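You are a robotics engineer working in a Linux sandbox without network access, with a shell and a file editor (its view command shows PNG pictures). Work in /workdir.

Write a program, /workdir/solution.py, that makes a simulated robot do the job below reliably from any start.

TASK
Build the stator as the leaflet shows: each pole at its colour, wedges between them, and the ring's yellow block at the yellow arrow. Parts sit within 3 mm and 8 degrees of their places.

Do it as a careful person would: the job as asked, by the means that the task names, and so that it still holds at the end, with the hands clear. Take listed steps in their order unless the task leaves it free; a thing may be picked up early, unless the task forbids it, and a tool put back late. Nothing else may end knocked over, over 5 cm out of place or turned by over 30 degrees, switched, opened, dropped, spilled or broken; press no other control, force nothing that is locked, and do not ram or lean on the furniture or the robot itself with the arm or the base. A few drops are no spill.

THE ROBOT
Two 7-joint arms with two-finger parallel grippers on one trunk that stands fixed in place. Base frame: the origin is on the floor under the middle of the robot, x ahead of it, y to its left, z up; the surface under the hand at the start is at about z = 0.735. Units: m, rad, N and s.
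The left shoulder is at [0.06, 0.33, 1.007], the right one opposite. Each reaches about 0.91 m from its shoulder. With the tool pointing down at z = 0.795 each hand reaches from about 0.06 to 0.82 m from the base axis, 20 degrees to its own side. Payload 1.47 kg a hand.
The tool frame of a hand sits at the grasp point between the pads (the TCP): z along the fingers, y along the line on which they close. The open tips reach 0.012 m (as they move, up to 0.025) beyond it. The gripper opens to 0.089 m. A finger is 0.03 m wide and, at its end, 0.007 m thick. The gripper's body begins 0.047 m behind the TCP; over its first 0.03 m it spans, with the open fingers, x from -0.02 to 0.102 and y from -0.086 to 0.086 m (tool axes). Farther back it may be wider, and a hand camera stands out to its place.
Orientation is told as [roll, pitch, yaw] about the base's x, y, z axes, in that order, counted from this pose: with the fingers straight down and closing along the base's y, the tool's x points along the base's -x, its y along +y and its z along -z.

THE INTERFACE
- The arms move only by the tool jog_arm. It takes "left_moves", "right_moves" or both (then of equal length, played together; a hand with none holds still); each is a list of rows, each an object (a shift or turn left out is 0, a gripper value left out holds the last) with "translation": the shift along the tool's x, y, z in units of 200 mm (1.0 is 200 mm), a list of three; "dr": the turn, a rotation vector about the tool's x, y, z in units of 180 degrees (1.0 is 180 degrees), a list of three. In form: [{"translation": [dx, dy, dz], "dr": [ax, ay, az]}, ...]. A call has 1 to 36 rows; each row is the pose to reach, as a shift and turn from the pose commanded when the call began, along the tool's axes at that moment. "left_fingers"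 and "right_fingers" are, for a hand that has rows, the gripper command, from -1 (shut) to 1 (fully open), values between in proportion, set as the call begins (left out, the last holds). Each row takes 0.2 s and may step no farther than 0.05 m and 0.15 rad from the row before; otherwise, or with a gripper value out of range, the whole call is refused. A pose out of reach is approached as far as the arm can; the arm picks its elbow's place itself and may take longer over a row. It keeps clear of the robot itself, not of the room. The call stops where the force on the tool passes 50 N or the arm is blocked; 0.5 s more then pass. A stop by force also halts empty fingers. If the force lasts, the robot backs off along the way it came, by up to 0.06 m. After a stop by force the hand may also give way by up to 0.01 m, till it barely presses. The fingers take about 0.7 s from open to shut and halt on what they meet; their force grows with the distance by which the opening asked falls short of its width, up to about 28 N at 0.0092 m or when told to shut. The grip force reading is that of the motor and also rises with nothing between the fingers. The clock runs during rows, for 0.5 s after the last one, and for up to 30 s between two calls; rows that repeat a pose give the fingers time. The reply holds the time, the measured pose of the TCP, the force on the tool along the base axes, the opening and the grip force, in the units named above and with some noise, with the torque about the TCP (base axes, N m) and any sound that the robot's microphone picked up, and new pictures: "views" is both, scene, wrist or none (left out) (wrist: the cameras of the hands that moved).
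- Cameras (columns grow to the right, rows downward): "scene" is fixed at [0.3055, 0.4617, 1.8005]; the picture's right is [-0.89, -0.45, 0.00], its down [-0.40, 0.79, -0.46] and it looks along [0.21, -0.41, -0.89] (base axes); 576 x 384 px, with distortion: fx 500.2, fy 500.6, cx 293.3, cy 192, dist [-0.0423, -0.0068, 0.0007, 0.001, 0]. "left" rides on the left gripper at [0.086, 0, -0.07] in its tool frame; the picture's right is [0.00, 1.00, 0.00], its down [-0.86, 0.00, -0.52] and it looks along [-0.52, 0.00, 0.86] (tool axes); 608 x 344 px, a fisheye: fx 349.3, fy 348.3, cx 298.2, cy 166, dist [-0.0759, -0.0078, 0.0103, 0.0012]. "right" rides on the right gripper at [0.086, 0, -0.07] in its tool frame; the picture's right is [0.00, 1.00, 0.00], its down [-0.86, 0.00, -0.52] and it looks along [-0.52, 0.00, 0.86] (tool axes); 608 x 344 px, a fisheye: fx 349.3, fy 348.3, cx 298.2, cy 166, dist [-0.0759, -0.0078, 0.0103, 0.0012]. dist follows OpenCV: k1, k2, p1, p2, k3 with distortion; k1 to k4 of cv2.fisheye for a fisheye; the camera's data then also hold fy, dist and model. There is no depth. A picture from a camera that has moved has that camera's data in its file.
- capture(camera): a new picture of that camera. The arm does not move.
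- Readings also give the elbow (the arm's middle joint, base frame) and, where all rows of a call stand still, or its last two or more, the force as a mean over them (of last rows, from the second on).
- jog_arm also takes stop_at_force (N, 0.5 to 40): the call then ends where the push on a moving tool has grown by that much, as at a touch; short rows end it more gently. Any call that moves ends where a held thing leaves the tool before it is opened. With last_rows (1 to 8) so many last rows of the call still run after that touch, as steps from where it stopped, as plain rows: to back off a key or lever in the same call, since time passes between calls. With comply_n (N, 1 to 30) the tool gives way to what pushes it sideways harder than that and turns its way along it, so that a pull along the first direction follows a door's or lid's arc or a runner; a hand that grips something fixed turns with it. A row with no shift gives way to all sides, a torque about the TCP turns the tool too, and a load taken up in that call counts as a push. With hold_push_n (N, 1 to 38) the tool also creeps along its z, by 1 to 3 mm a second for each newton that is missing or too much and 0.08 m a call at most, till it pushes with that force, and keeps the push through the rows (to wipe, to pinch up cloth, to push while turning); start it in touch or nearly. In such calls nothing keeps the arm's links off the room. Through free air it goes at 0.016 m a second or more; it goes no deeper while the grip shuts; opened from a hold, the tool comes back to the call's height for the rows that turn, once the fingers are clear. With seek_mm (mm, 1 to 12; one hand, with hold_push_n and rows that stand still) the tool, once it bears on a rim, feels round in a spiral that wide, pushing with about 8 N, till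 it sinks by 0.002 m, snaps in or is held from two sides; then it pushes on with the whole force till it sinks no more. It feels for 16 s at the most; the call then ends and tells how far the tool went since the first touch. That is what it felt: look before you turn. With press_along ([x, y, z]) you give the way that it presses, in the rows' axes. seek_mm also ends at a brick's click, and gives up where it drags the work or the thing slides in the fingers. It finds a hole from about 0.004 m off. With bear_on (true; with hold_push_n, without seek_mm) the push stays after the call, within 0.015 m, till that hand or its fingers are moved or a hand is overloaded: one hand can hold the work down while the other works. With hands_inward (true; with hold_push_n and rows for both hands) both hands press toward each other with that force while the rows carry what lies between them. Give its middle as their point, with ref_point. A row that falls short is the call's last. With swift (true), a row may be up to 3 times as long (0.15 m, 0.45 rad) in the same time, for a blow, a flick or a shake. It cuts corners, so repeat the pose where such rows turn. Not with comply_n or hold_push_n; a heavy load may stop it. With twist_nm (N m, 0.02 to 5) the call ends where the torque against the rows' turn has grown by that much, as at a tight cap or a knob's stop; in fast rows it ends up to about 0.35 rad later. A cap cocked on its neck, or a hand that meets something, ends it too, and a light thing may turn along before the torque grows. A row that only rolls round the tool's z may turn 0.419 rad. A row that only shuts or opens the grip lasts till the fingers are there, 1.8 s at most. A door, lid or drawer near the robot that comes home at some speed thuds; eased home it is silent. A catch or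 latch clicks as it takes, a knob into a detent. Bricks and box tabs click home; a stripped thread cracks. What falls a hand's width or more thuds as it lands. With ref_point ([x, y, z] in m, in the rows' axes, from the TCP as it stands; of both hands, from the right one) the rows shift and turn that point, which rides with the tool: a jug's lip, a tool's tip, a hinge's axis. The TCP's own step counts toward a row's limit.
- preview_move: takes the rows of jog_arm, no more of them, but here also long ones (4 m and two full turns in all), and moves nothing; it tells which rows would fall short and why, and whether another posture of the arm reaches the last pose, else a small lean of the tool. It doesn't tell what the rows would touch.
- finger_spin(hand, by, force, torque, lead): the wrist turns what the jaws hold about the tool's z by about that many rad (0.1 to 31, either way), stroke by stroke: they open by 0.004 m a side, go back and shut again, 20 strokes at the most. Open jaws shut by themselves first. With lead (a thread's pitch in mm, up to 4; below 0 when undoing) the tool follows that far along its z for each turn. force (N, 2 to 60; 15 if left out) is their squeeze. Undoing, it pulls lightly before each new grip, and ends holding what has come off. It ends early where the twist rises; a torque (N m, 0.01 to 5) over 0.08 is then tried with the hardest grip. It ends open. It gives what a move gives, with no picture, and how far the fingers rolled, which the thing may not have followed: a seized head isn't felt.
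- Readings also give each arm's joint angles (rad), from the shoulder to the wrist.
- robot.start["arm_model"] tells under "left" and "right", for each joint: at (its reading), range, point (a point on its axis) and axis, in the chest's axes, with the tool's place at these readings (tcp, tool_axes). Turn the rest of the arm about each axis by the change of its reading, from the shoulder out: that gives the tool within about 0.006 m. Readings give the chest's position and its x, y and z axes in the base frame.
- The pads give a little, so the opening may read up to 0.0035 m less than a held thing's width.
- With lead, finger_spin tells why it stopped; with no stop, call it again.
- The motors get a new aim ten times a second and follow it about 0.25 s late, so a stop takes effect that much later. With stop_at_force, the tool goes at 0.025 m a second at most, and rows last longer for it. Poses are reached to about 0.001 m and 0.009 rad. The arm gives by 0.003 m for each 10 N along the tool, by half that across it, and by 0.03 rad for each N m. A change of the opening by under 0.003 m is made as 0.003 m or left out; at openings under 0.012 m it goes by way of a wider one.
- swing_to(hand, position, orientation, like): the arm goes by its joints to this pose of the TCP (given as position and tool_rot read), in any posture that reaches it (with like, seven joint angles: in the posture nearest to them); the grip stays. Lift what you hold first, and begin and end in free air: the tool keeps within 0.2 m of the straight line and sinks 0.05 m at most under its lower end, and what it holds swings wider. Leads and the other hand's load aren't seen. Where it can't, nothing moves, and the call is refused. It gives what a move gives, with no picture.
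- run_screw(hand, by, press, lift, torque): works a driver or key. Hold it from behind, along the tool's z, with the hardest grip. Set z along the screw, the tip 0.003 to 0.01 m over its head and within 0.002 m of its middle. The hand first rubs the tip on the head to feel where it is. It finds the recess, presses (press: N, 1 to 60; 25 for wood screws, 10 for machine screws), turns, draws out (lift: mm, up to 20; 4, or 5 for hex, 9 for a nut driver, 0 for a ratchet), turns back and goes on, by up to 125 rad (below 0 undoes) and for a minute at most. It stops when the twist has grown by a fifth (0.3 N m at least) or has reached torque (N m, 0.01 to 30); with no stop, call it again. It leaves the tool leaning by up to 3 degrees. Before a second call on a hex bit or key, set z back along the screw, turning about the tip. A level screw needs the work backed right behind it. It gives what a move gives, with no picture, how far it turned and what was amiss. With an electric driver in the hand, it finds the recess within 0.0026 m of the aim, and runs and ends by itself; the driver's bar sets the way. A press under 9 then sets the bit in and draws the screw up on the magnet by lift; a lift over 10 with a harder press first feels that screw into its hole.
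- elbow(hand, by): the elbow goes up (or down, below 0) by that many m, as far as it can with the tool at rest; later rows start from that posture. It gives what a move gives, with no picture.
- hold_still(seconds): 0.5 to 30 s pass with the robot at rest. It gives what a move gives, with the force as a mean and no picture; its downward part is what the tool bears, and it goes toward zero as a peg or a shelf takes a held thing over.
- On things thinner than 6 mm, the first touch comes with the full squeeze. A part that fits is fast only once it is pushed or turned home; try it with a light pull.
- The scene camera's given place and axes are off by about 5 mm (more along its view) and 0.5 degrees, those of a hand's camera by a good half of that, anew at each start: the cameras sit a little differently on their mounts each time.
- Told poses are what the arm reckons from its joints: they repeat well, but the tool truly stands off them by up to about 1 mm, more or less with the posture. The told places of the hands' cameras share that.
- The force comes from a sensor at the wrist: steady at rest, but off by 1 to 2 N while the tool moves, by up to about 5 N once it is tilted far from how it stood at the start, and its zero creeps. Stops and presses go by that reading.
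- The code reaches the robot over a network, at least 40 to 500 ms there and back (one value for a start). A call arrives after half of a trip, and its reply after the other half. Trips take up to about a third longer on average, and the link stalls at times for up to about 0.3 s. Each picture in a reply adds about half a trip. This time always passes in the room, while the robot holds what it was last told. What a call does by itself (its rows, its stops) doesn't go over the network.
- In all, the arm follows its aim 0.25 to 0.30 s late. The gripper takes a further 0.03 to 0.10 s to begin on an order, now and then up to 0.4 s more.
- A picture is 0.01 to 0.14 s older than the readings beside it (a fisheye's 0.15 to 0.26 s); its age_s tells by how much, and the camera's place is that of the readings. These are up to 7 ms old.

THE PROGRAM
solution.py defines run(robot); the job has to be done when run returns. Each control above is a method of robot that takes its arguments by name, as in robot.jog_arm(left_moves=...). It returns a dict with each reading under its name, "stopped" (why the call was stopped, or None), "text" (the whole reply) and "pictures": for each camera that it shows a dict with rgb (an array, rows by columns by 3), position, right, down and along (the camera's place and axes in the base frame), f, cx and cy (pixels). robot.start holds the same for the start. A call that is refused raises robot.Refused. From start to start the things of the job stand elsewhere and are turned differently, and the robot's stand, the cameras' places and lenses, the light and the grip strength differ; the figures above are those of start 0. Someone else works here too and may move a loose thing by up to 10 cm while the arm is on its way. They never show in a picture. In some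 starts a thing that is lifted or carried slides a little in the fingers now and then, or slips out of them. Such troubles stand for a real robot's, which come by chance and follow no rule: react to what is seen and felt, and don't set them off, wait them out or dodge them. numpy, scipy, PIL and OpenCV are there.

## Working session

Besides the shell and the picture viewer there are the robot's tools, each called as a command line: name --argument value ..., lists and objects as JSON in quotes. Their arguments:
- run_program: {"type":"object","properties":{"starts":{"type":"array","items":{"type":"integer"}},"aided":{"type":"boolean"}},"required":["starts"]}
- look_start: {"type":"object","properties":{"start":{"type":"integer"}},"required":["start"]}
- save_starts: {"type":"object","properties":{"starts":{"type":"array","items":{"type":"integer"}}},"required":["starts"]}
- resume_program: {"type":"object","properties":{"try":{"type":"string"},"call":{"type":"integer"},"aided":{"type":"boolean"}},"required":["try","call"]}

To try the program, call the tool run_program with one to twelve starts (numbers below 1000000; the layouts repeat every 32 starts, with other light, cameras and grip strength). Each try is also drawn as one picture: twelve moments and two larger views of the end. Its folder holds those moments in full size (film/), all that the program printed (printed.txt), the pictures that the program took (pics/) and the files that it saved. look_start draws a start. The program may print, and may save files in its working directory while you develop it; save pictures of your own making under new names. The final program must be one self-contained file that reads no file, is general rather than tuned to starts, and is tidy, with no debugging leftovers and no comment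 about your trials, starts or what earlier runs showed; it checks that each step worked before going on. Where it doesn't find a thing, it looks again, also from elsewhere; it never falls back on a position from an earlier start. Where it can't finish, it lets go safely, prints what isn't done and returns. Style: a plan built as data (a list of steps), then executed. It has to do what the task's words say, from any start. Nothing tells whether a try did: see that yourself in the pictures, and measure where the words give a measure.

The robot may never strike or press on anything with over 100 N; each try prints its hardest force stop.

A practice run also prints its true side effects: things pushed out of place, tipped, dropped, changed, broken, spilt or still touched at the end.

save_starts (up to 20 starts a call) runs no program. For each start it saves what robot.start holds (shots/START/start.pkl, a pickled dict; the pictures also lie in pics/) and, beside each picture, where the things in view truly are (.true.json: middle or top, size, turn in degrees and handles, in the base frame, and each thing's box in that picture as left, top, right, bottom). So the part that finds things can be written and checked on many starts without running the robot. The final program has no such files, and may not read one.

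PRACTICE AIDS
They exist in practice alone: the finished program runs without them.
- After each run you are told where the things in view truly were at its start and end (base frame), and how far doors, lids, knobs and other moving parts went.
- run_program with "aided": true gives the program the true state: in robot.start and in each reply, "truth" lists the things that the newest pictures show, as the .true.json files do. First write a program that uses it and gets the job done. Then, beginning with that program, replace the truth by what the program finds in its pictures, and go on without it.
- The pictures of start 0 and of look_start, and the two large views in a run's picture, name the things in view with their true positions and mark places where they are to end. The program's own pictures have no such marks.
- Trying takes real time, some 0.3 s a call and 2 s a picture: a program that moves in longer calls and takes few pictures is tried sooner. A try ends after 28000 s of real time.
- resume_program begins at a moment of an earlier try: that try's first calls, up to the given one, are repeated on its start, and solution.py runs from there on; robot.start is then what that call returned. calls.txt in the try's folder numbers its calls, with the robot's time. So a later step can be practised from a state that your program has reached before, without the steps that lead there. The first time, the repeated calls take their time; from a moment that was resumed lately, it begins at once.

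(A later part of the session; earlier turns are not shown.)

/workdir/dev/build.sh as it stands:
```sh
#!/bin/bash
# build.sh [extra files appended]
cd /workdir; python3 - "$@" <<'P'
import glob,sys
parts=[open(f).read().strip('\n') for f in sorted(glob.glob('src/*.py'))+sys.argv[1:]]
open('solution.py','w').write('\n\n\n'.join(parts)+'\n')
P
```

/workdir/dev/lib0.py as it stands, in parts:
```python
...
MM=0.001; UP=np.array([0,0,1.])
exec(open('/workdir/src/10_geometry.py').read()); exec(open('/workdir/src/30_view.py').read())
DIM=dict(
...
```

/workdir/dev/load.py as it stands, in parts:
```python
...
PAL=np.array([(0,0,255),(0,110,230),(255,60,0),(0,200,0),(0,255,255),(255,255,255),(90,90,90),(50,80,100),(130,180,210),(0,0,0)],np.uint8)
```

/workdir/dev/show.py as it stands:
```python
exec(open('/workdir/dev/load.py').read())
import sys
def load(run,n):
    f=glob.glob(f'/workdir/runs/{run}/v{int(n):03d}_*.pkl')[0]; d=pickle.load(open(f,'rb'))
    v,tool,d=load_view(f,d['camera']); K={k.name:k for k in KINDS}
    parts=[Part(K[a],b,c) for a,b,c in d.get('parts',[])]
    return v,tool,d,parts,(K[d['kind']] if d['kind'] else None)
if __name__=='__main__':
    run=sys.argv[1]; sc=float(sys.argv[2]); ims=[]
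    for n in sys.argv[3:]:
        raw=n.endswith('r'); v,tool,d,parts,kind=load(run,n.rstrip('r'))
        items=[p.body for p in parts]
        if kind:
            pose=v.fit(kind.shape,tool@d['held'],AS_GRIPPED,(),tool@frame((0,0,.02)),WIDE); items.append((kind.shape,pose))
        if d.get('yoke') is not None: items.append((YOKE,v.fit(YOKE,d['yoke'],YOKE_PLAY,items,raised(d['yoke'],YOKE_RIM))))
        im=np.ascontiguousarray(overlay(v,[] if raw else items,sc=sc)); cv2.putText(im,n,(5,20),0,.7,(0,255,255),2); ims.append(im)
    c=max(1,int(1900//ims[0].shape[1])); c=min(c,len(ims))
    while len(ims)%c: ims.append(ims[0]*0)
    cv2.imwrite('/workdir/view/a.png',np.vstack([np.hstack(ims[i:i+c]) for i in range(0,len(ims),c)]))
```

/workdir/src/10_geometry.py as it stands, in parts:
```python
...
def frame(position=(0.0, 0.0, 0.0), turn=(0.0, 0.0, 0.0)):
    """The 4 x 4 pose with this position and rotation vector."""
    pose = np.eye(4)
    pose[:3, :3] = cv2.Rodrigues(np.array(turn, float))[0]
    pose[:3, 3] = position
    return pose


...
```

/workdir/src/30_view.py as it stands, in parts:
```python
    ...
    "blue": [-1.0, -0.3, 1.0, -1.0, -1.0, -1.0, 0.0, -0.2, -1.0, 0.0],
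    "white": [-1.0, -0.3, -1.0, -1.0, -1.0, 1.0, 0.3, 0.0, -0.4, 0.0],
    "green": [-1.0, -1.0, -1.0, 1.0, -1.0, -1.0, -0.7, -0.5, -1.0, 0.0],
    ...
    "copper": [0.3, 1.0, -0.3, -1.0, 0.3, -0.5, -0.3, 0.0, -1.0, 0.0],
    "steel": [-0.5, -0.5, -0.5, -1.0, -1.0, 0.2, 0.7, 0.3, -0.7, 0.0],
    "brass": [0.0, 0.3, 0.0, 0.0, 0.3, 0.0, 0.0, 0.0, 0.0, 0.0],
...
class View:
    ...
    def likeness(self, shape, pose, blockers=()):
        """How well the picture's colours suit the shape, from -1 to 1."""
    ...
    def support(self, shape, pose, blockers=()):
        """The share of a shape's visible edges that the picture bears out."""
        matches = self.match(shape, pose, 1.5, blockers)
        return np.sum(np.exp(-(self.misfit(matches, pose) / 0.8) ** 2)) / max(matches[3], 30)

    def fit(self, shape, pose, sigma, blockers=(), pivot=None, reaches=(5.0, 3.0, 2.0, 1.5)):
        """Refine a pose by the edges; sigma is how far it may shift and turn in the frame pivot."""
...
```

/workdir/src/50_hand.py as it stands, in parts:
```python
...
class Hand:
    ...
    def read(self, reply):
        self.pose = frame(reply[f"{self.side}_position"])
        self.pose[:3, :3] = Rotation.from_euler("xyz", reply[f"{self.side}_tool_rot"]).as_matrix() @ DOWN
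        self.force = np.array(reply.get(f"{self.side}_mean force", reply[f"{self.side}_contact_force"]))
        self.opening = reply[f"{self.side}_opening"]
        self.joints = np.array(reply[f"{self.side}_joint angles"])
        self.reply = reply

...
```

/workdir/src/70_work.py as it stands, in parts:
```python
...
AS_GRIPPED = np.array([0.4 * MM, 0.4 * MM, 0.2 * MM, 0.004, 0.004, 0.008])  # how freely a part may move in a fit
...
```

View /workdir/view/a.png

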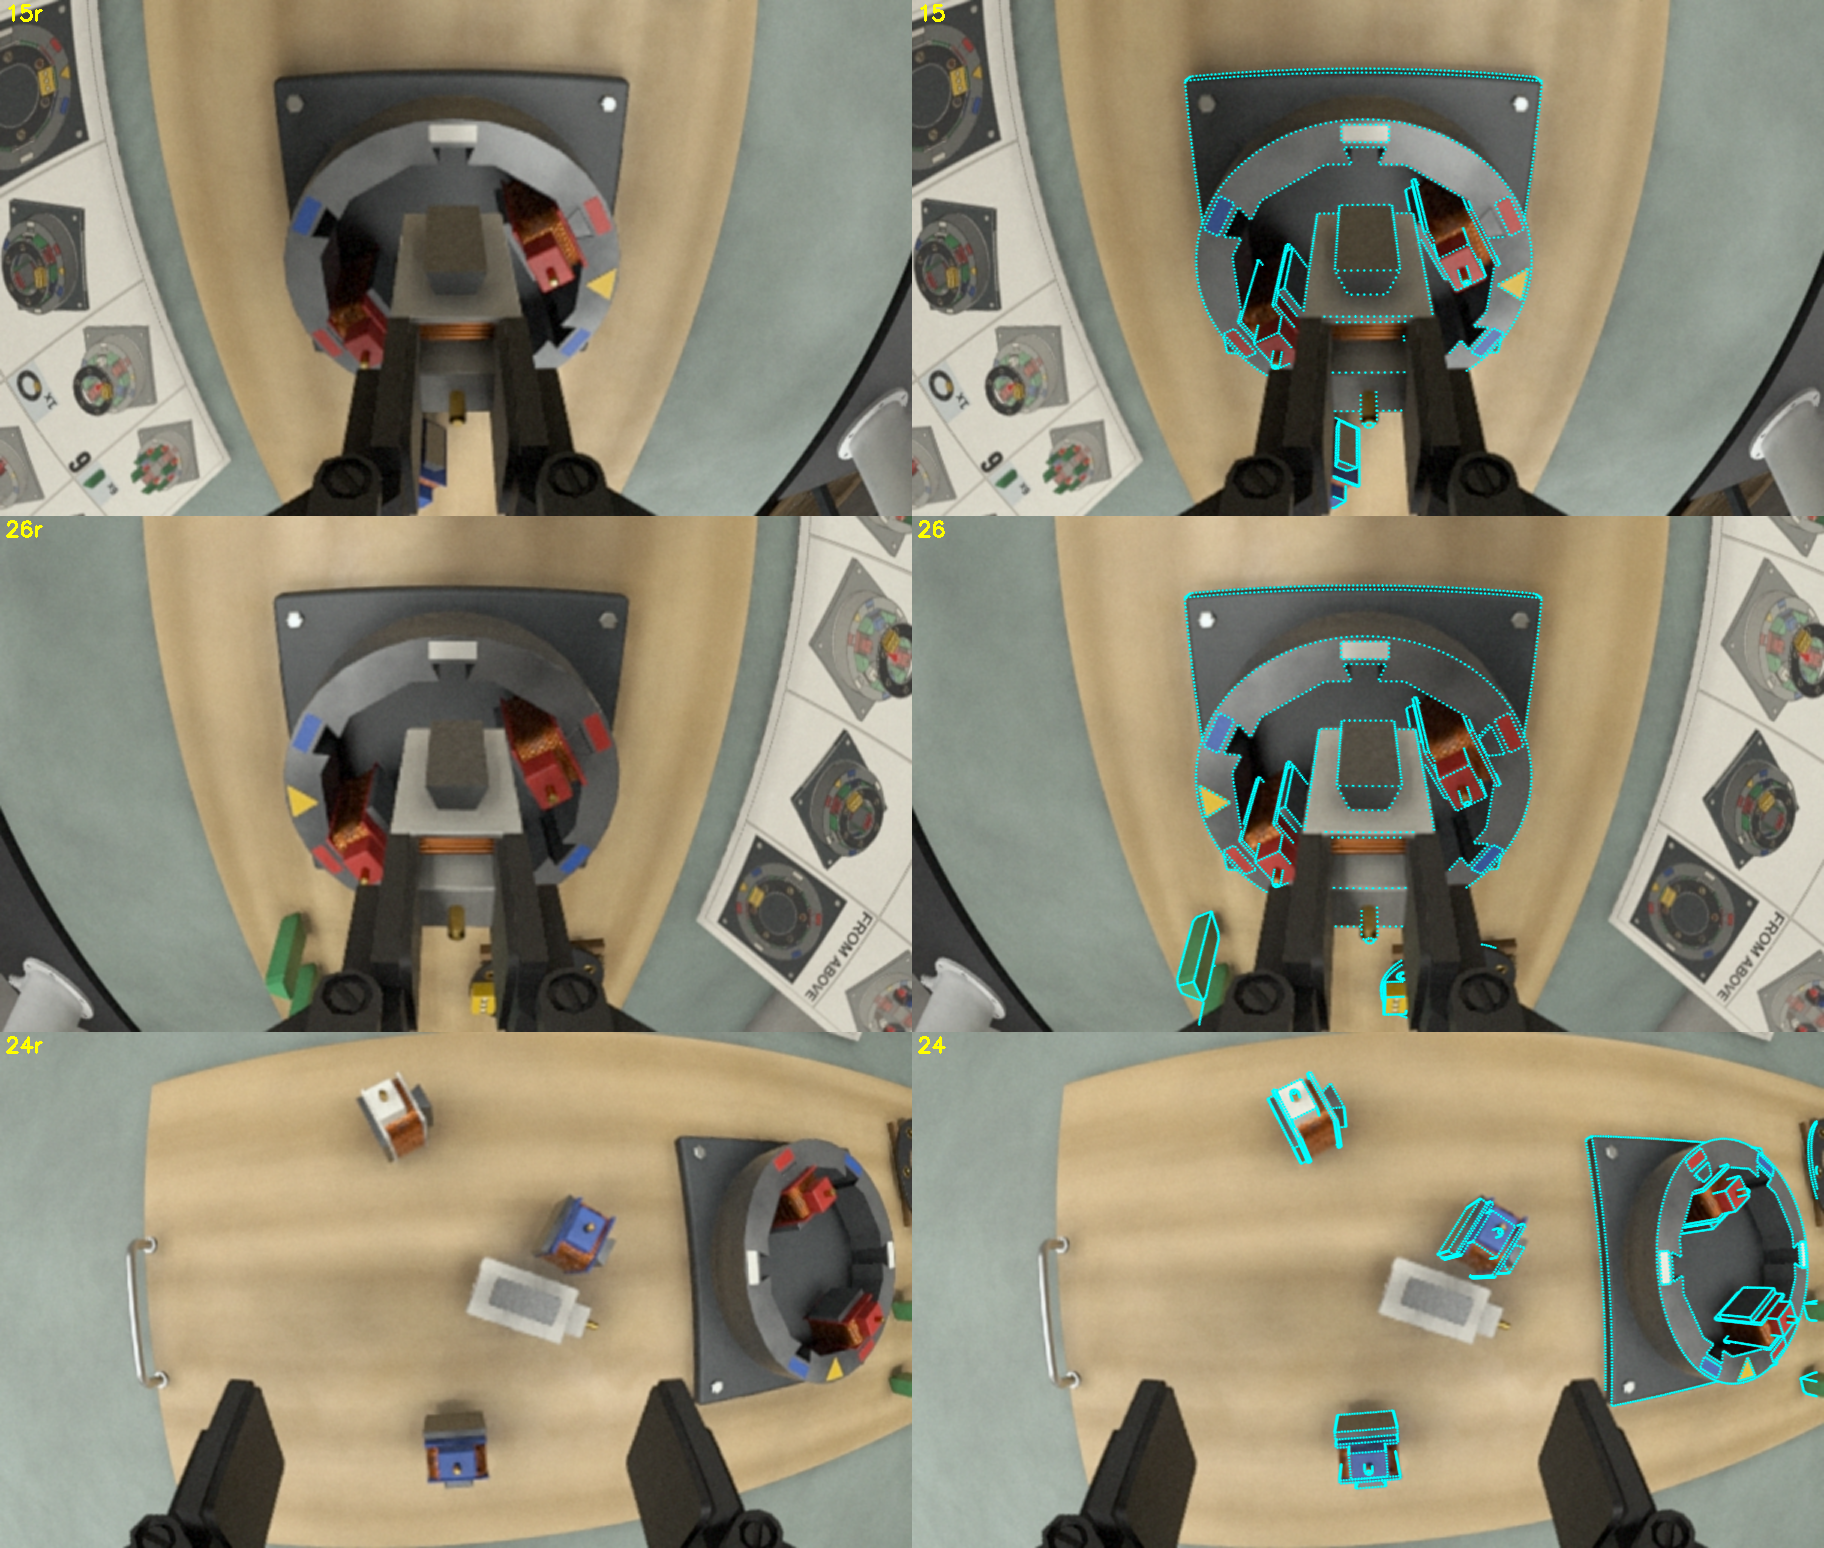

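```bash
cd /workdir && cat > dev/cls.py <<'E'
exec(open('/workdir/dev/show.py').read().split("if __name__")[0])
run=sys.argv[1]; ims=[]
for n in sys.argv[2:]:
    v,tool,d,parts,kind=load(run,n)
    ims.append(np.hstack([v.rgb.clip(0,255).astype(np.uint8)[:,:,::-1],PAL[v.classes]]))
    if kind:
        p=tool@d['held']; p=v.fit(kind.shape,p,AS_GRIPPED,(),tool@frame((0,0,.02)))
        print(n,kind.name,v.support(kind.shape,p),v.likeness(kind.shape,p))
cv2.imwrite('/workdir/view/a.png',np.vstack(ims))
E
python3 dev/cls.py 010_start0 15 25 27
```

```text
15 white pole 0.5704237686638157 0.19455508859844578
```

View /workdir/view/a.png

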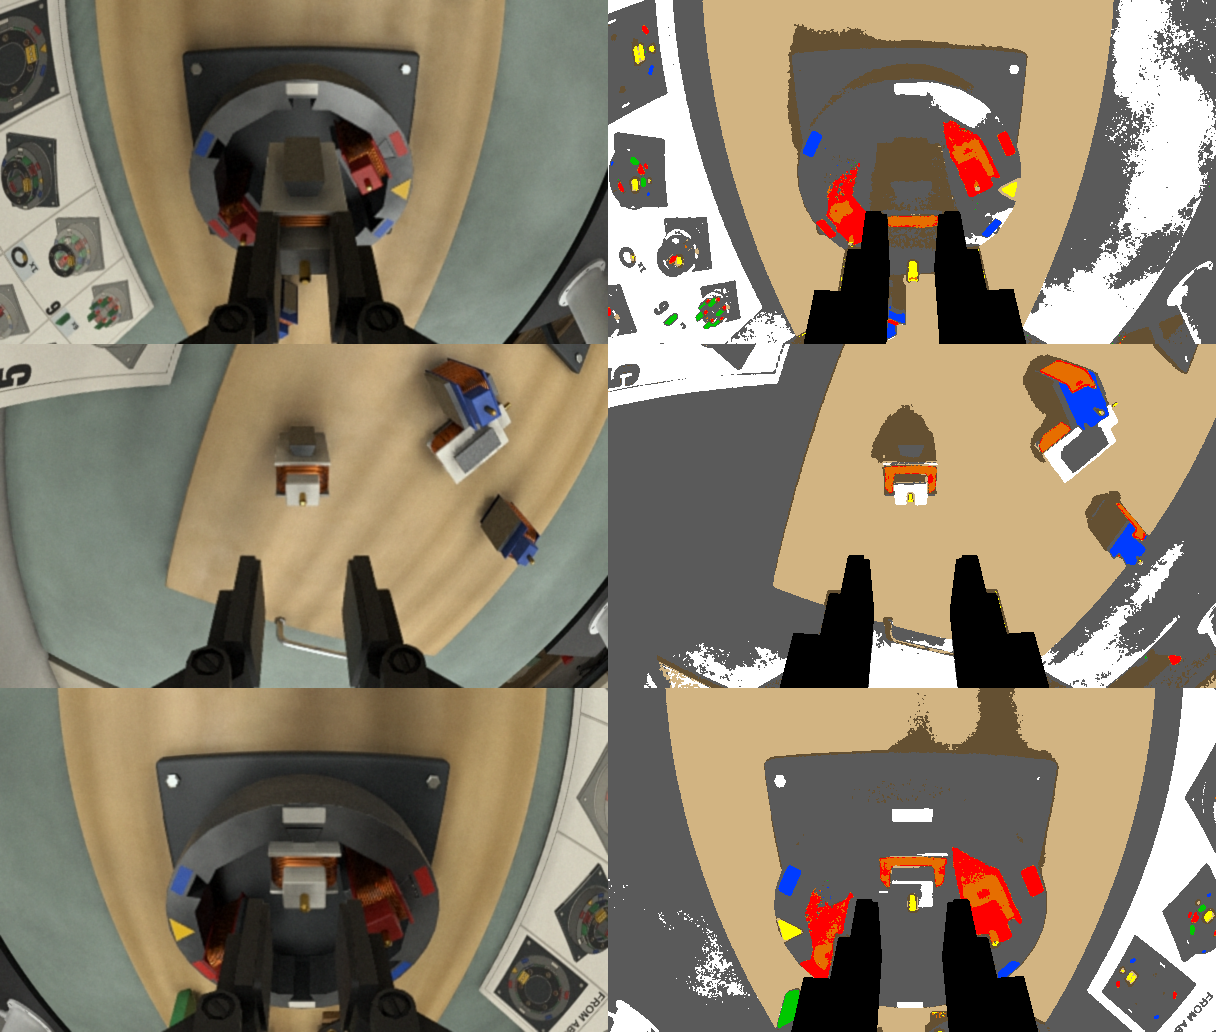

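```bash
cd /workdir && python3 - <<'E'
import re
p='src/30_view.py'; s=open(p).read()
s=s.replace('"white": [-1.0, -0.3, -1.0, -1.0, -1.0, 1.0, 0.3, 0.0, -0.4, 0.0]','"white": [-1.0, -0.3, -1.0, -1.0, -1.0, 1.0, 0.45, 0.45, -0.4, 0.0]')
s=s.replace('"steel": [-0.5, -0.5, -0.5, -1.0, -1.0, 0.2, 0.7, 0.3, -0.7, 0.0]','"steel": [-0.5, -0.5, -0.5, -1.0, -1.0, 0.2, 0.7, 0.5, -0.7, 0.0]')
open(p,'w').write(s)
E
cat dev/t3.py; python3 dev/cls.py 010_start0 15 18 21 26 8; python3 dev/t3.py mid 2>&1 | tail -25
```

```text
exec(open('/workdir/dev/load.py').read())
import sys
np.set_printoptions(precision=1,suppress=True,linewidth=150)
cams=pickle.load(open('dev/cams.pkl','rb')); ims=[]
for (run,side),(c,y) in cams.items():
  for name in sys.argv[1:]:
    v,tool,d=load_view(f'{run}/{name}_{side}.pkl',c); _,tp=truth_parts(d['truth'])
    t=time.time(); P=find_parts(v,y,[],0); t=time.time()-t
    out=[];good=0;err=[]
    for p in P:
        q=min([q for q in tp if q.kind is p.kind],key=lambda q:norm(q.middle-p.middle),default=None)
        e=(norm(q.middle-p.middle)/MM,np.degrees(norm(turn_of(inv(q.pose)@p.pose)))) if q else (99,99)
        if e[0]<5 and e[1]<12: good+=1; err.append((*e,-merit(v,p.kind,p.pose,[(o.kind.shape,o.pose) for o in P if o is not p])*10)); q.seat=1
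        else: out.append((p.kind.name,np.round(e).tolist(),round(float(merit(v,p.kind,p.pose,[])),2)))
    miss=[q.kind.name for q in tp if q.seat is None and well_seen(v,q,[(YOKE,y)])]
    print(run[9:],side,name,good,np.max(err,0) if err else '',out,'miss',miss,round(t,1))
    if out or miss: ims.append(overlay(v,[(p.kind.shape,p.pose) for p in P],sc=1.5))
if ims:
    ims=(ims+[ims[0]*0]*4)[:4]; cv2.imwrite('view/a.png',np.vstack([np.hstack(ims[:2]),np.hstack(ims[2:])]))
15 white pole 0.5704237686638157 0.4380023225729228
18 white pole 0.6628250857310753 0.44935546421365113
21 white pole 0.6291133530931662 0.45014551804423747
26 white pole 0.5527348450542213 0.5254206147414402
8 red pole 0.6391581707734711 0.7857092363543491
start1 left mid 6 [ 1.5  1.6 -6.4] [] miss ['wedge', 'wedge'] 1.7
start1 right mid 7 [ 1.9  4.8 -5.6] [] miss [] 2.9
start10 left mid 6 [ 1.3  0.6 -6.3] [] miss ['wedge', 'wedge'] 1.7
start10 right mid 7 [ 1.3  0.5 -6.6] [] miss [] 2.8
start13 left mid 6 [ 2.7  0.5 -6.4] [] miss ['wedge'] 1.7
start13 right mid 7 [ 1.5  3.5 -5.6] [] miss [] 2.5
start16 left mid 6 [ 1.1  0.6 -6.4] [] miss ['wedge', 'wedge'] 1.6
start16 right mid 7 [ 1.5  2.  -5.6] [] miss [] 2.8
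start2 left mid 6 [ 1.3  1.5 -6.1] [] miss ['wedge', 'wedge'] 2.0
start2 right mid 7 [ 0.8  2.7 -6.2] [] miss [] 3.2
start3 left mid 6 [ 1.4  1.7 -6.1] [] miss ['wedge', 'wedge'] 2.0
start3 right mid 7 [ 2.2  1.4 -7.2] [] miss [] 3.1
start4 left mid 6 [ 0.9  0.9 -6.2] [] miss ['wedge', 'wedge'] 2.0
start5 left mid 6 [ 0.9  1.  -6.5] [] miss ['wedge', 'wedge'] 1.6
start5 right mid 7 [ 1.1  2.6 -6.2] [] miss [] 4.1
start6 left mid 6 [ 1.3  1.4 -6.6] [] miss ['wedge', 'wedge'] 2.2
start7 left mid 6 [ 0.9  0.9 -6.7] [] miss ['wedge', 'wedge'] 2.8
start7 right mid 8 [ 1.1  4.6 -5.8] [] miss [] 3.1
```

```bash
cd /workdir && dev/build.sh dev/debug.py
```

```text
(no output)
```

run_program --starts '[1,2,3]'

```text
start 1: the program ran to its end; ended at 481 s after 261 calls; force stops 0; side effects: none; picture: runs/011_start1/film.png
truly, at the start (base frame, m): red wound pole middle [0.568, 0.165, 0.784], turned -90.0 degrees; green slot wedge middle [0.537, -0.15, 0.78], turned -90.0 degrees; white wound pole middle [0.642, 0.244, 0.784], turned 137.0 degrees; green slot wedge middle [0.537, -0.212, 0.78], turned -90.0 degrees; blue wound pole middle [0.565, 0.24, 0.784], turned 90.0 degrees; green slot wedge middle [0.537, -0.274, 0.78], turned -90.0 degrees; red wound pole middle [0.728, 0.166, 0.784], turned -136.0 degrees; green slot wedge middle [0.602, -0.15, 0.78], turned -90.0 degrees; white wound pole middle [0.747, 0.242, 0.784], turned 0.0 degrees; green slot wedge middle [0.602, -0.212, 0.78], turned -90.0 degrees; blue wound pole middle [0.647, 0.175, 0.784], turned -119.0 degrees; green slot wedge middle [0.602, -0.274, 0.78], turned -90.0 degrees; connection ring middle [0.722, -0.215, 0.767], turned -90.0 degrees; stator yoke middle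 [0.652, 0.0, 0.775], turned -90.0 degrees; stator kit board middle [0.652, 0.0, 0.757], turned -90.0 degrees
truly, at the end (base frame, m): red wound pole middle [0.61, -0.024, 0.796], turned 120.0 degrees; green slot wedge middle [0.677, 0.044, 0.792], turned -30.0 degrees; white wound pole middle [0.652, -0.048, 0.796], turned -180.0 degrees; green slot wedge middle [0.627, 0.043, 0.792], turned 30.0 degrees; blue wound pole middle [0.61, 0.025, 0.796], turned 60.0 degrees; green slot wedge middle [0.602, 0.001, 0.792], turned 90.0 degrees; red wound pole middle [0.694, 0.025, 0.796], turned -60.0 degrees; green slot wedge middle [0.701, 0.0, 0.792], turned -90.0 degrees; white wound pole middle [0.652, 0.049, 0.796], turned 0.0 degrees; green slot wedge middle [0.676, -0.042, 0.792], turned -150.0 degrees; blue wound pole middle [0.694, -0.024, 0.796], turned -120.0 degrees; green slot wedge middle [0.627, -0.042, 0.792], turned 150.0 degrees; connection ring middle [0.653, 0.001, 0.835], turned -90.0 degrees
seat red pole 2: the red pole slipped out of the fingers
seat wedge 2: the wedge slipped out of the fingers
seat wedge 6: the wedge doesn't go in
The stator is built.

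start 2: the program ran to its end; ended at 440 s after 218 calls; force stops 0; side effects: none; picture: runs/011_start2/film.png
truly, at the start (base frame, m): red wound pole middle [0.518, 0.115, 0.784], turned -90.0 degrees; green slot wedge middle [0.487, -0.2, 0.78], turned -90.0 degrees; white wound pole middle [0.616, 0.207, 0.784], turned 71.0 degrees; green slot wedge middle [0.487, -0.262, 0.78], turned -90.0 degrees; blue wound pole middle [0.515, 0.19, 0.784], turned 90.0 degrees; green slot wedge middle [0.487, -0.324, 0.78], turned -90.0 degrees; red wound pole middle [0.698, 0.115, 0.784], turned -90.0 degrees; green slot wedge middle [0.552, -0.2, 0.78], turned -90.0 degrees; white wound pole middle [0.697, 0.192, 0.784], turned 0.0 degrees; green slot wedge middle [0.552, -0.262, 0.78], turned -90.0 degrees; blue wound pole middle [0.605, 0.115, 0.784], turned 90.0 degrees; green slot wedge middle [0.552, -0.324, 0.78], turned -90.0 degrees; connection ring middle [0.672, -0.265, 0.767], turned -90.0 degrees; stator yoke middle [0.602, -0.05, 0.775], turned -90.0 degrees; stator kit board middle [0.602, -0.05, 0.757], turned -90.0 degrees
truly, at the end (base frame, m): red wound pole middle [0.56, -0.074, 0.796], turned 120.0 degrees; green slot wedge middle [0.553, -0.05, 0.792], turned 90.0 degrees; white wound pole middle [0.602, -0.099, 0.796], turned -180.0 degrees; green slot wedge middle [0.577, -0.007, 0.792], turned 29.0 degrees; blue wound pole middle [0.644, -0.074, 0.796], turned -120.0 degrees; green slot wedge middle [0.577, -0.092, 0.792], turned 150.0 degrees; red wound pole middle [0.644, -0.025, 0.796], turned -60.0 degrees; green slot wedge middle [0.652, -0.049, 0.792], turned -90.0 degrees; white wound pole middle [0.602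, -0.001, 0.796], turned 0.0 degrees; green slot wedge middle [0.627, -0.092, 0.792], turned -150.0 degrees; blue wound pole middle [0.56, -0.026, 0.796], turned 60.0 degrees; green slot wedge middle [0.627, -0.006, 0.792], turned -30.0 degrees; connection ring middle [0.604, -0.049, 0.835], turned -90.0 degrees
seat wedge 1: the fingers missed the wedge
The stator is built.

start 3: the program ran to its end; ended at 497 s after 235 calls; force stops 0; side effects: none; picture: runs/011_start3/film.png
truly, at the start (base frame, m): red wound pole middle [0.518, 0.115, 0.784], turned -90.0 degrees; green slot wedge middle [0.487, -0.2, 0.78], turned -90.0 degrees; white wound pole middle [0.607, 0.192, 0.784], turned 0.0 degrees; green slot wedge middle [0.487, -0.262, 0.78], turned -90.0 degrees; blue wound pole middle [0.501, 0.178, 0.784], turned 14.0 degrees; green slot wedge middle [0.487, -0.324, 0.78], turned -90.0 degrees; red wound pole middle [0.687, 0.122, 0.784], turned -18.0 degrees; green slot wedge middle [0.552, -0.2, 0.78], turned -90.0 degrees; white wound pole middle [0.697, 0.192, 0.784], turned 0.0 degrees; green slot wedge middle [0.552, -0.262, 0.78], turned -90.0 degrees; blue wound pole middle [0.622, 0.129, 0.784], turned -107.0 degrees; green slot wedge middle [0.552, -0.324, 0.78], turned -90.0 degrees; connection ring middle [0.672, -0.265, 0.767], turned -90.0 degrees; stator yoke middle [0.602, -0.05, 0.775], turned -90.0 degrees; stator kit board middle [0.602, -0.05, 0.757], turned -90.0 degrees
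truly, at the end (base frame, m): red wound pole middle [0.644, -0.026, 0.796], turned -60.0 degrees; green slot wedge middle [0.577, -0.007, 0.792], turned 30.0 degrees; white wound pole middle [0.602, -0.098, 0.796], turned -180.0 degrees; green slot wedge middle [0.553, -0.05, 0.792], turned 90.0 degrees; blue wound pole middle [0.56, -0.025, 0.796], turned 60.0 degrees; green slot wedge middle [0.627, -0.007, 0.792], turned -30.0 degrees; red wound pole middle [0.56, -0.074, 0.796], turned 120.0 degrees; green slot wedge middle [0.651, -0.05, 0.792], turned -90.0 degrees; white wound pole middle [0.602, -0.002, 0.796], turned 0.0 degrees; green slot wedge middle [0.578, -0.093, 0.792], turned 150.0 degrees; blue wound pole middle [0.644, -0.074, 0.796], turned -120.0 degrees; green slot wedge middle [0.627, -0.093, 0.792], turned -150.0 degrees; connection ring middle [0.603, -0.05, 0.835], turned -90.0 degrees
seat blue pole 1: the blue pole slipped out of the fingers
The stator is built.
```

```bash
cd /workdir && grep -v '^  \[v' runs/011_start1/log.txt | cut -c1-190
```

```text
  stock 0 lost [] new 6 missing ['wedge', 'ring'] 1.7
  stock 0 lost [] new [('wedge', [537, -213, 779], 0), ('wedge', [537, -275, 779], 0), ('wedge', [537, -151, 779], 0), ('wedge', [602, -275, 779], 0), ('wedge', [602, -214, 779], 1), ('wedge
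== red pole left 1 0.3 lean 0.0 [568.7 165.3 784.8] tilt 0.04 26.3
  sight 0.76 [-0.5 -0.1 -0.1] [ 0.9 -0.2 -6.1]
  gripped 18.1 18.0 [-0.1  0.1 -0. ]
  in hand 0.67
  held moved [ 0.   0.1 -0.1] [-1.5  1.1  0.8] yoke [-0.5  2.   0.3] [-0.6  1.8  2.7] w 18.1
  down [ 0.2 -0.1 -0.3] [-1.3 -1.   3.9] F [ 0.4 -1.1  1.8] False spare 63.35 [ 0.3  0.8  0.4  1.3 -0.3  1.1 -1.9]
  check [-0.   0.   0.1] [6.2 3.6 2.1] 0.65
== red pole left 0 0.5 lean 20.0 [727.9 166.  784.8] tilt 0.08 73.3
  sight 0.62 [-0.1  0.5 -0.1] [ -0.4   1.  -30.2]
  gripped 18.1 18.0 [ 0.3 -0.5  1.7]
  stopped: stopped in row 4 (left hand): the held thing left the tool; the commanded pose is now the measured one 84.8
!! seat red pole 2: the red pole slipped out of the fingers [724.9 170.1 915.4] 84.8
  stock 1 lost [] new [('red pole', [720, 168, 785], 0)] missing [] 0.61
== red pole left 0 0.5 lean 20.0 [719.7 168.3 784.6] tilt 0.03 90.5
  sight 0.66 [-0.5  0.2  0. ] [ 0.1 -1.3  5.7]
  gripped 18.1 18.0 [-0.1  0.3  0.9]
  in hand 0.7
  held moved [0.3 0.1 0. ] [-0.2  0.9 -0.9] yoke [-0.1  2.1  0.4] [ 1.6 -2.5  0.3] w 18.1
  down [-0.   0.5 -0.6] [ 3.4 -1.8 -1.2] F [-0.8  0.7  0.9] False spare 63.93 [ 0.8  0.8 -0.4  1.3 -0.1  0.9  1.1]
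  check [0.5 0.6 0.6] [  4.6   2.1 -11.7] 0.59
== white pole left 1 0.7 lean 20.0 [642.1 244.4 784.8] tilt 0.04 115.1
  sight 0.63 [0.1 0.1 0.1] [0.4 0.8 2.4]
  gripped 18.1 18.0 [0.6 0.2 0.3]
  in hand 0.61
  held moved [-0.   0.1 -0. ] [-2.2  1.   0.4] yoke [-0.4  1.6  0.6] [-1.6  1.3  2.1] w 18.1
  down [-0.2 -0.2 -0.2] [-4.4  2.4 -1.8] F [-1.  -0.6  1. ] False spare 60.79 [ 0.3  0.8  0.3  1.3  0.1  0.9 -1.2]
  check [-0.2 -0.3  0.1] [-0.6  6.1 -8.5] 0.67
== white pole left 0 0.7 lean 10.0 [747.3 241.7 784.7] tilt 0.21 143.7
  sight 0.73 [0.3 0.6 0.1] [ 0.5  1.1 14.9]
  gripped 14.0 14.0 [0.2 0.1 0. ]
  in hand 0.71
  held moved [-1.1 -0.1  5.1] [-3.7 -3.9 -2.1] yoke [-0.4  1.9  0.4] [ 1.5 -2.2  3.4] w 14.0
  down [ 0.1 -0.4 -0.5] [-2.7  2.9 -1.4] F [0.3 0.5 1.2] False spare 99.87 [ 0.5  0.7  0.   1.5 -0.1  0.8  0.5]
  check [ 0.1 -0.1 -0.3] [ 3.5  3.5 -6.3] 0.69
== blue pole left 0 0.2 lean 0.0 [565.7 240.  784.7] tilt 0.06 168.3
  sight 0.7 [ 0.5 -0.4  0.2] [-0.7  0.6 18.6]
  gripped 18.1 18.0 [0.  0.1 0.1]
  in hand 0.67
  held moved [-0.2 -0.  -0.1] [-1.  18.3  1.1] yoke [-0.6  1.8  0.1] [ 0.2 -0.1  3.4] w 18.1
  down [ 0.1 -0.1  0.1] [-1.8 -0.3  0.4] F [-0.5 -0.2 -1.9] True spare 80.26 [ 0.4  0.7  0.1  1.4 -0.1  1.1  0. ]
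  check [-0.   0.1  0.9] [ 1.8 -3.1  9. ] 0.73
== blue pole left 1 0.4 lean 20.0 [647.5 174.9 785. ] tilt 0.13 193.9
  sight 0.71 [-0.1  0.1  0. ] [-0.1 -0.7  6.2]
  gripped 18.1 18.0 [0.1 0.1 0.2]
  in hand 0.68
  held moved [ 0.1  0.  -0. ] [-0.4  1.   0.6] yoke [-0.1  1.7  0.1] [-0.7 -3.2  2.7] w 18.1
  down [0.4 0.4 0.2] [ 1.7 -1.8 -2.8] F [-2.1  0.1  2.2] False spare 82.37 [ 0.6  0.8 -0.2  1.4  0.2  0.6 -0.1]
  check [-0.1  0.5 -0.3] [ 3.2 -1.1  2.1] 0.62
  planning took 5.19
== wedge left 1 0.4 lean 20.0 [ 537.  -151.4  779.4] tilt 0.07 218.3
  sight 0.75 [0.1 1.4 0. ] [-0.9  0.2 -8.7]
  gripped 16.0 15.6 [0.1 0.1 0.4]
  in hand 0.7
  held moved [ 0.7 -0.3 -1.2] [-1.3  6.1  2.1] yoke [-0.4  2.   0.3] [ 0.3 -1.3  3.4] w 16.0
  down [-0.2 -0.3 15.9] [-1.1  4.1  1.8] F [ 0.2 -0.4 -0.1] False spare 121.7 [ 0.6  0.6 -0.2  1.6  0.2  0.6 -0.2]
  check [ 0.4 -0.2  0.6] [2.  2.3 5.9] 0.52
  planning took 3.27
== wedge right 3 0.1 lean 0.0 [ 536.8 -213.2  779.4] tilt 0.01 45.0
  sight 0.8 [ 0.2 -0.2  0.2] [-1.5  0.3  6.4]
  gripped 15.5 15.6 [-0.2  0.1 -0.6]
  stopped: stopped in row 10 (right hand): the held thing left the tool; the commanded pose is now the measured one 266.3
   heard thud 266.3
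!! seat wedge 2: the wedge slipped out of the fingers [ 562.6 -130.   920.3] 266.3
  stock 1 lost [] new [('wedge', [559, -145, 779], 0)] missing [] 0.36
  planning took 3.17
== wedge right 3 0.1 lean 0.0 [ 536.8 -275.1  779.4] tilt 0.02 271.3
  sight 0.8 [ 0.1 -0.1  0.2] [-2.1  0.5 -2.4]
  gripped 16.0 15.6 [-0.1  0.3 -0.3]
  in hand 0.69
  held moved [ 0.5 -0.1 -1.2] [-2.6 -1.9  0.4] yoke [-0.3 -0.   0.3] [ 1.3  2.4 -0.4] w 16.0
  down [ 0.4 -0.1 16.3] [2.7 0.8 3.7] F [ 0.  -0.9 -0.6] False spare 81.56 [ 0.2  0.7  0.4  1.4 -0.3  1.1 -0.9]
  check [ 0.5 -0.3  0.2] [8.1 4.7 2.5] 0.56
== wedge right 4 0.2 lean 0.0 [ 602.1 -275.3  779.4] tilt 0.02 300.2
  sight 0.75 [-0.3  0.   0. ] [  0.8   0.7 -17.3]
  gripped 15.5 15.6 [ 0.1  0.4 -0.6]
  in hand 0.78
  held moved [-0.  -0.1 -0. ] [-0.5  1.5  1.7] yoke [-0.6  0.1  0.1] [-2.   1.1  2.2] w 15.5
  down [-0.1  0.3 15.9] [ 1.3  0.9 -2. ] F [-0.3 -0.1 -1.1] False spare 82.0 [ 0.5  0.7 -0.1  1.4  0.   1.   1. ]
  check [0.1 0.2 1.1] [-6.2 -5.1 -1.4] 0.68
== wedge right 2 0.3 lean 20.0 [ 559.5 -144.6  779.4] tilt 0.06 326.8
  sight 0.85 [-0.1 -0.   0.1] [-1.   1.2 -7.9]
  gripped 16.0 15.6 [-0.1  0.1 -1. ]
  in hand 0.69
  held moved [ 0.1 -0.1 -0. ] [ 0.5  1.  -0.3] yoke [-0.   0.1  0.5] [ 0.3 -0.1 -0.4] w 16.0
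  down [-0.1 -0.1 15.7] [-2.9  1.5 -0.9] F [ 0.4  0.3 -1.3] False spare 123.05 [ 0.2  0.7  0.5  1.6 -0.5  0.6  0.4]
  check [0.4 0.1 0. ] [-0.3 -2.  -0.1] 0.66
== wedge right 5 0.4 lean 20.0 [ 602.1 -213.2  778.8] tilt 0.89 350.4
  sight 0.7 [-0.4 -0.1 -0. ] [-0.2  1.8 -9.7]
  gripped 16.0 15.6 [-0.1  0.2 -0.3]
  in hand 0.67
  held moved [0.2 0.  0.1] [-1.   0.5 -1.4] yoke [-0.2 -0.  -0.1] [ 0.  -0.1  0.6] w 16.0
  down [-0.9  0.5 16.6] [ 2.2 -1.2  2.3] F [ 0.2  0.4 -1.2] False spare 121.41 [ 0.4  0.6  0.   1.6  0.   0.5 -0.1]
  check [-0.2  0.1  1.1] [-4.2 -8.4 -1.1] 0.51
== wedge right 0 1.1 lean 30.0 [ 602.1 -151.3  779.4] tilt 0.02 375.2
  sight 0.61 [ 0.3  0.4 -0.6] [21.5 -4.1 -1.6]
  gripped 15.5 15.6 [-0.3  0.3 -0.2]
  in hand 0.6
  held moved [-2.3  0.   3.1] [  -1.  -177.3    0.8] yoke [ 0.2  0.2 -0.1] [ 0.9 -1.7  0.3] w 15.5
  down [ 0.9 -0.5 49.7] [ 0.8 -2.6  1.6] F [ 0.5  0.  -0.1] True spare 58.42 [ 0.   0.9  0.4  1.2  0.4  0.9 -1.5]
  in hand 0.63
  held moved [-0.   0.1 -0. ] [-0.  -0.1 -0.2] yoke [-0.   0.2 -0.1] [ 0.3 -1.8 -0.6] w 15.5
  down [ 0.2 -0.  60.5] [ 1.4 -2.6  2.6] F [-0.1  0.3 -0.8] True spare 58.12 [ 0.   0.8  0.4  1.2  0.4  0.9 -1.5]
  in hand 0.65
  held moved [-0.   0.1 -0. ] [0.1 0.  0. ] yoke [0.3 0.1 0.1] [ 0.5 -2.  -0.4] w 15.5
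  down [ 0.6 -0.  59.7] [ 1.2 -2.4  2.4] F [ 0.5 -0.1 -0.9] True spare 57.51 [ 0.   0.8  0.4  1.2  0.4  0.9 -1.5]
  in hand 0.67
  held moved [-0.1  0.1 -0. ] [-0.1  0.1  0.4] yoke [-0.1  0.  -0. ] [-1.4 -1.5 -1.5] w 16.0
  down [ 0.6 -1.4 49.5] [ 3.2 -2.7  3.1] F [0.8 0.  0.1] True spare 59.45 [ 0.   0.9  0.4  1.2  0.4  0.9 -1.5]
  in hand 0.66
  held moved [ 0. -0. -0.] [-0.1  0.1  1. ] yoke [-0.   0.3 -0.3] [-1.7 -1.8 -0.3] w 16.0
  down [ 1.3  0.2 61.3] [ 5.6 -1.1  2.7] F [ 0.3  0.3 -0.3] True spare 56.6 [ 0.   0.9  0.5  1.2  0.4  0.9 -1.5]
  in hand 0.64
  held moved [ 0. -0. -0.] [-0.3 -0.2  0.7] yoke [-0.1  0.3 -0.1] [-0.9 -1.1 -1.6] w 16.0
  down [-0.7  0.5 61.1] [ 2.6 -0.7  3. ] F [-0.2  0.4  0.7] True spare 58.18 [ 0.   0.8  0.5  1.2  0.4  0.9 -1.5]
!! seat wedge 6: the wedge doesn't go in [700.9  -7.9 912.2] 414.6
  stock 1 lost [] new [] missing [] 0.09
== wedge right 0 1.1 lean 30.0 [ 602.5 -156.6  780.8] tilt 8.94 430.6
  sight 0.5 [ 0.4 -2.4 -1.2] [-32.3 -10.9   0.8]
  gripped 15.5 15.6 [0.1 0.4 0.3]
  in hand 0.64
  held moved [ 0.6 -0.1 -0.7] [  4.1 204.    5.1] yoke [-0.2  0.4 -0.4] [ 1.8 -1.1  0.8] w 15.5
  down [ 0.3  0.5 15.2] [-0.5 -2.4 -0.8] F [ 0.4  1.4 -0.6] False spare 32.75 [ 0.3  0.9  0.2  1.   0.2  1.1 -1.3]
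  check [-0.2  0.4  2.1] [-8.7  1.6 -2.7] 0.54
== ring right 0 0.2 lean 0.0 [ 722.1 -217.2  766.1] tilt 0.16 453.0
  sight 0.8 [-0.2  0.4 -0. ] [-0.  -0.   1.6]
  gripped 18.1 17.6 [-0.5  0.9 -0.3]
  in hand 0.7
  held moved [-0.1  0.  -0. ] [ 0.5 -0.3 -0.1] yoke [-0.1  0.1  0.6] [1.7 1.4 1.6] w 18.1
  down [ 0.3 -0.2  0.1] [-4.2 -3.7 -0.8] F [-0.7  0.4  2.6] False spare 77.4 [ 0.5  0.7  0.1  1.4 -0.1  1.1 -1. ]
  check [1.  0.3 0.7] [-3.  -0.1  0.2] 0.68
```

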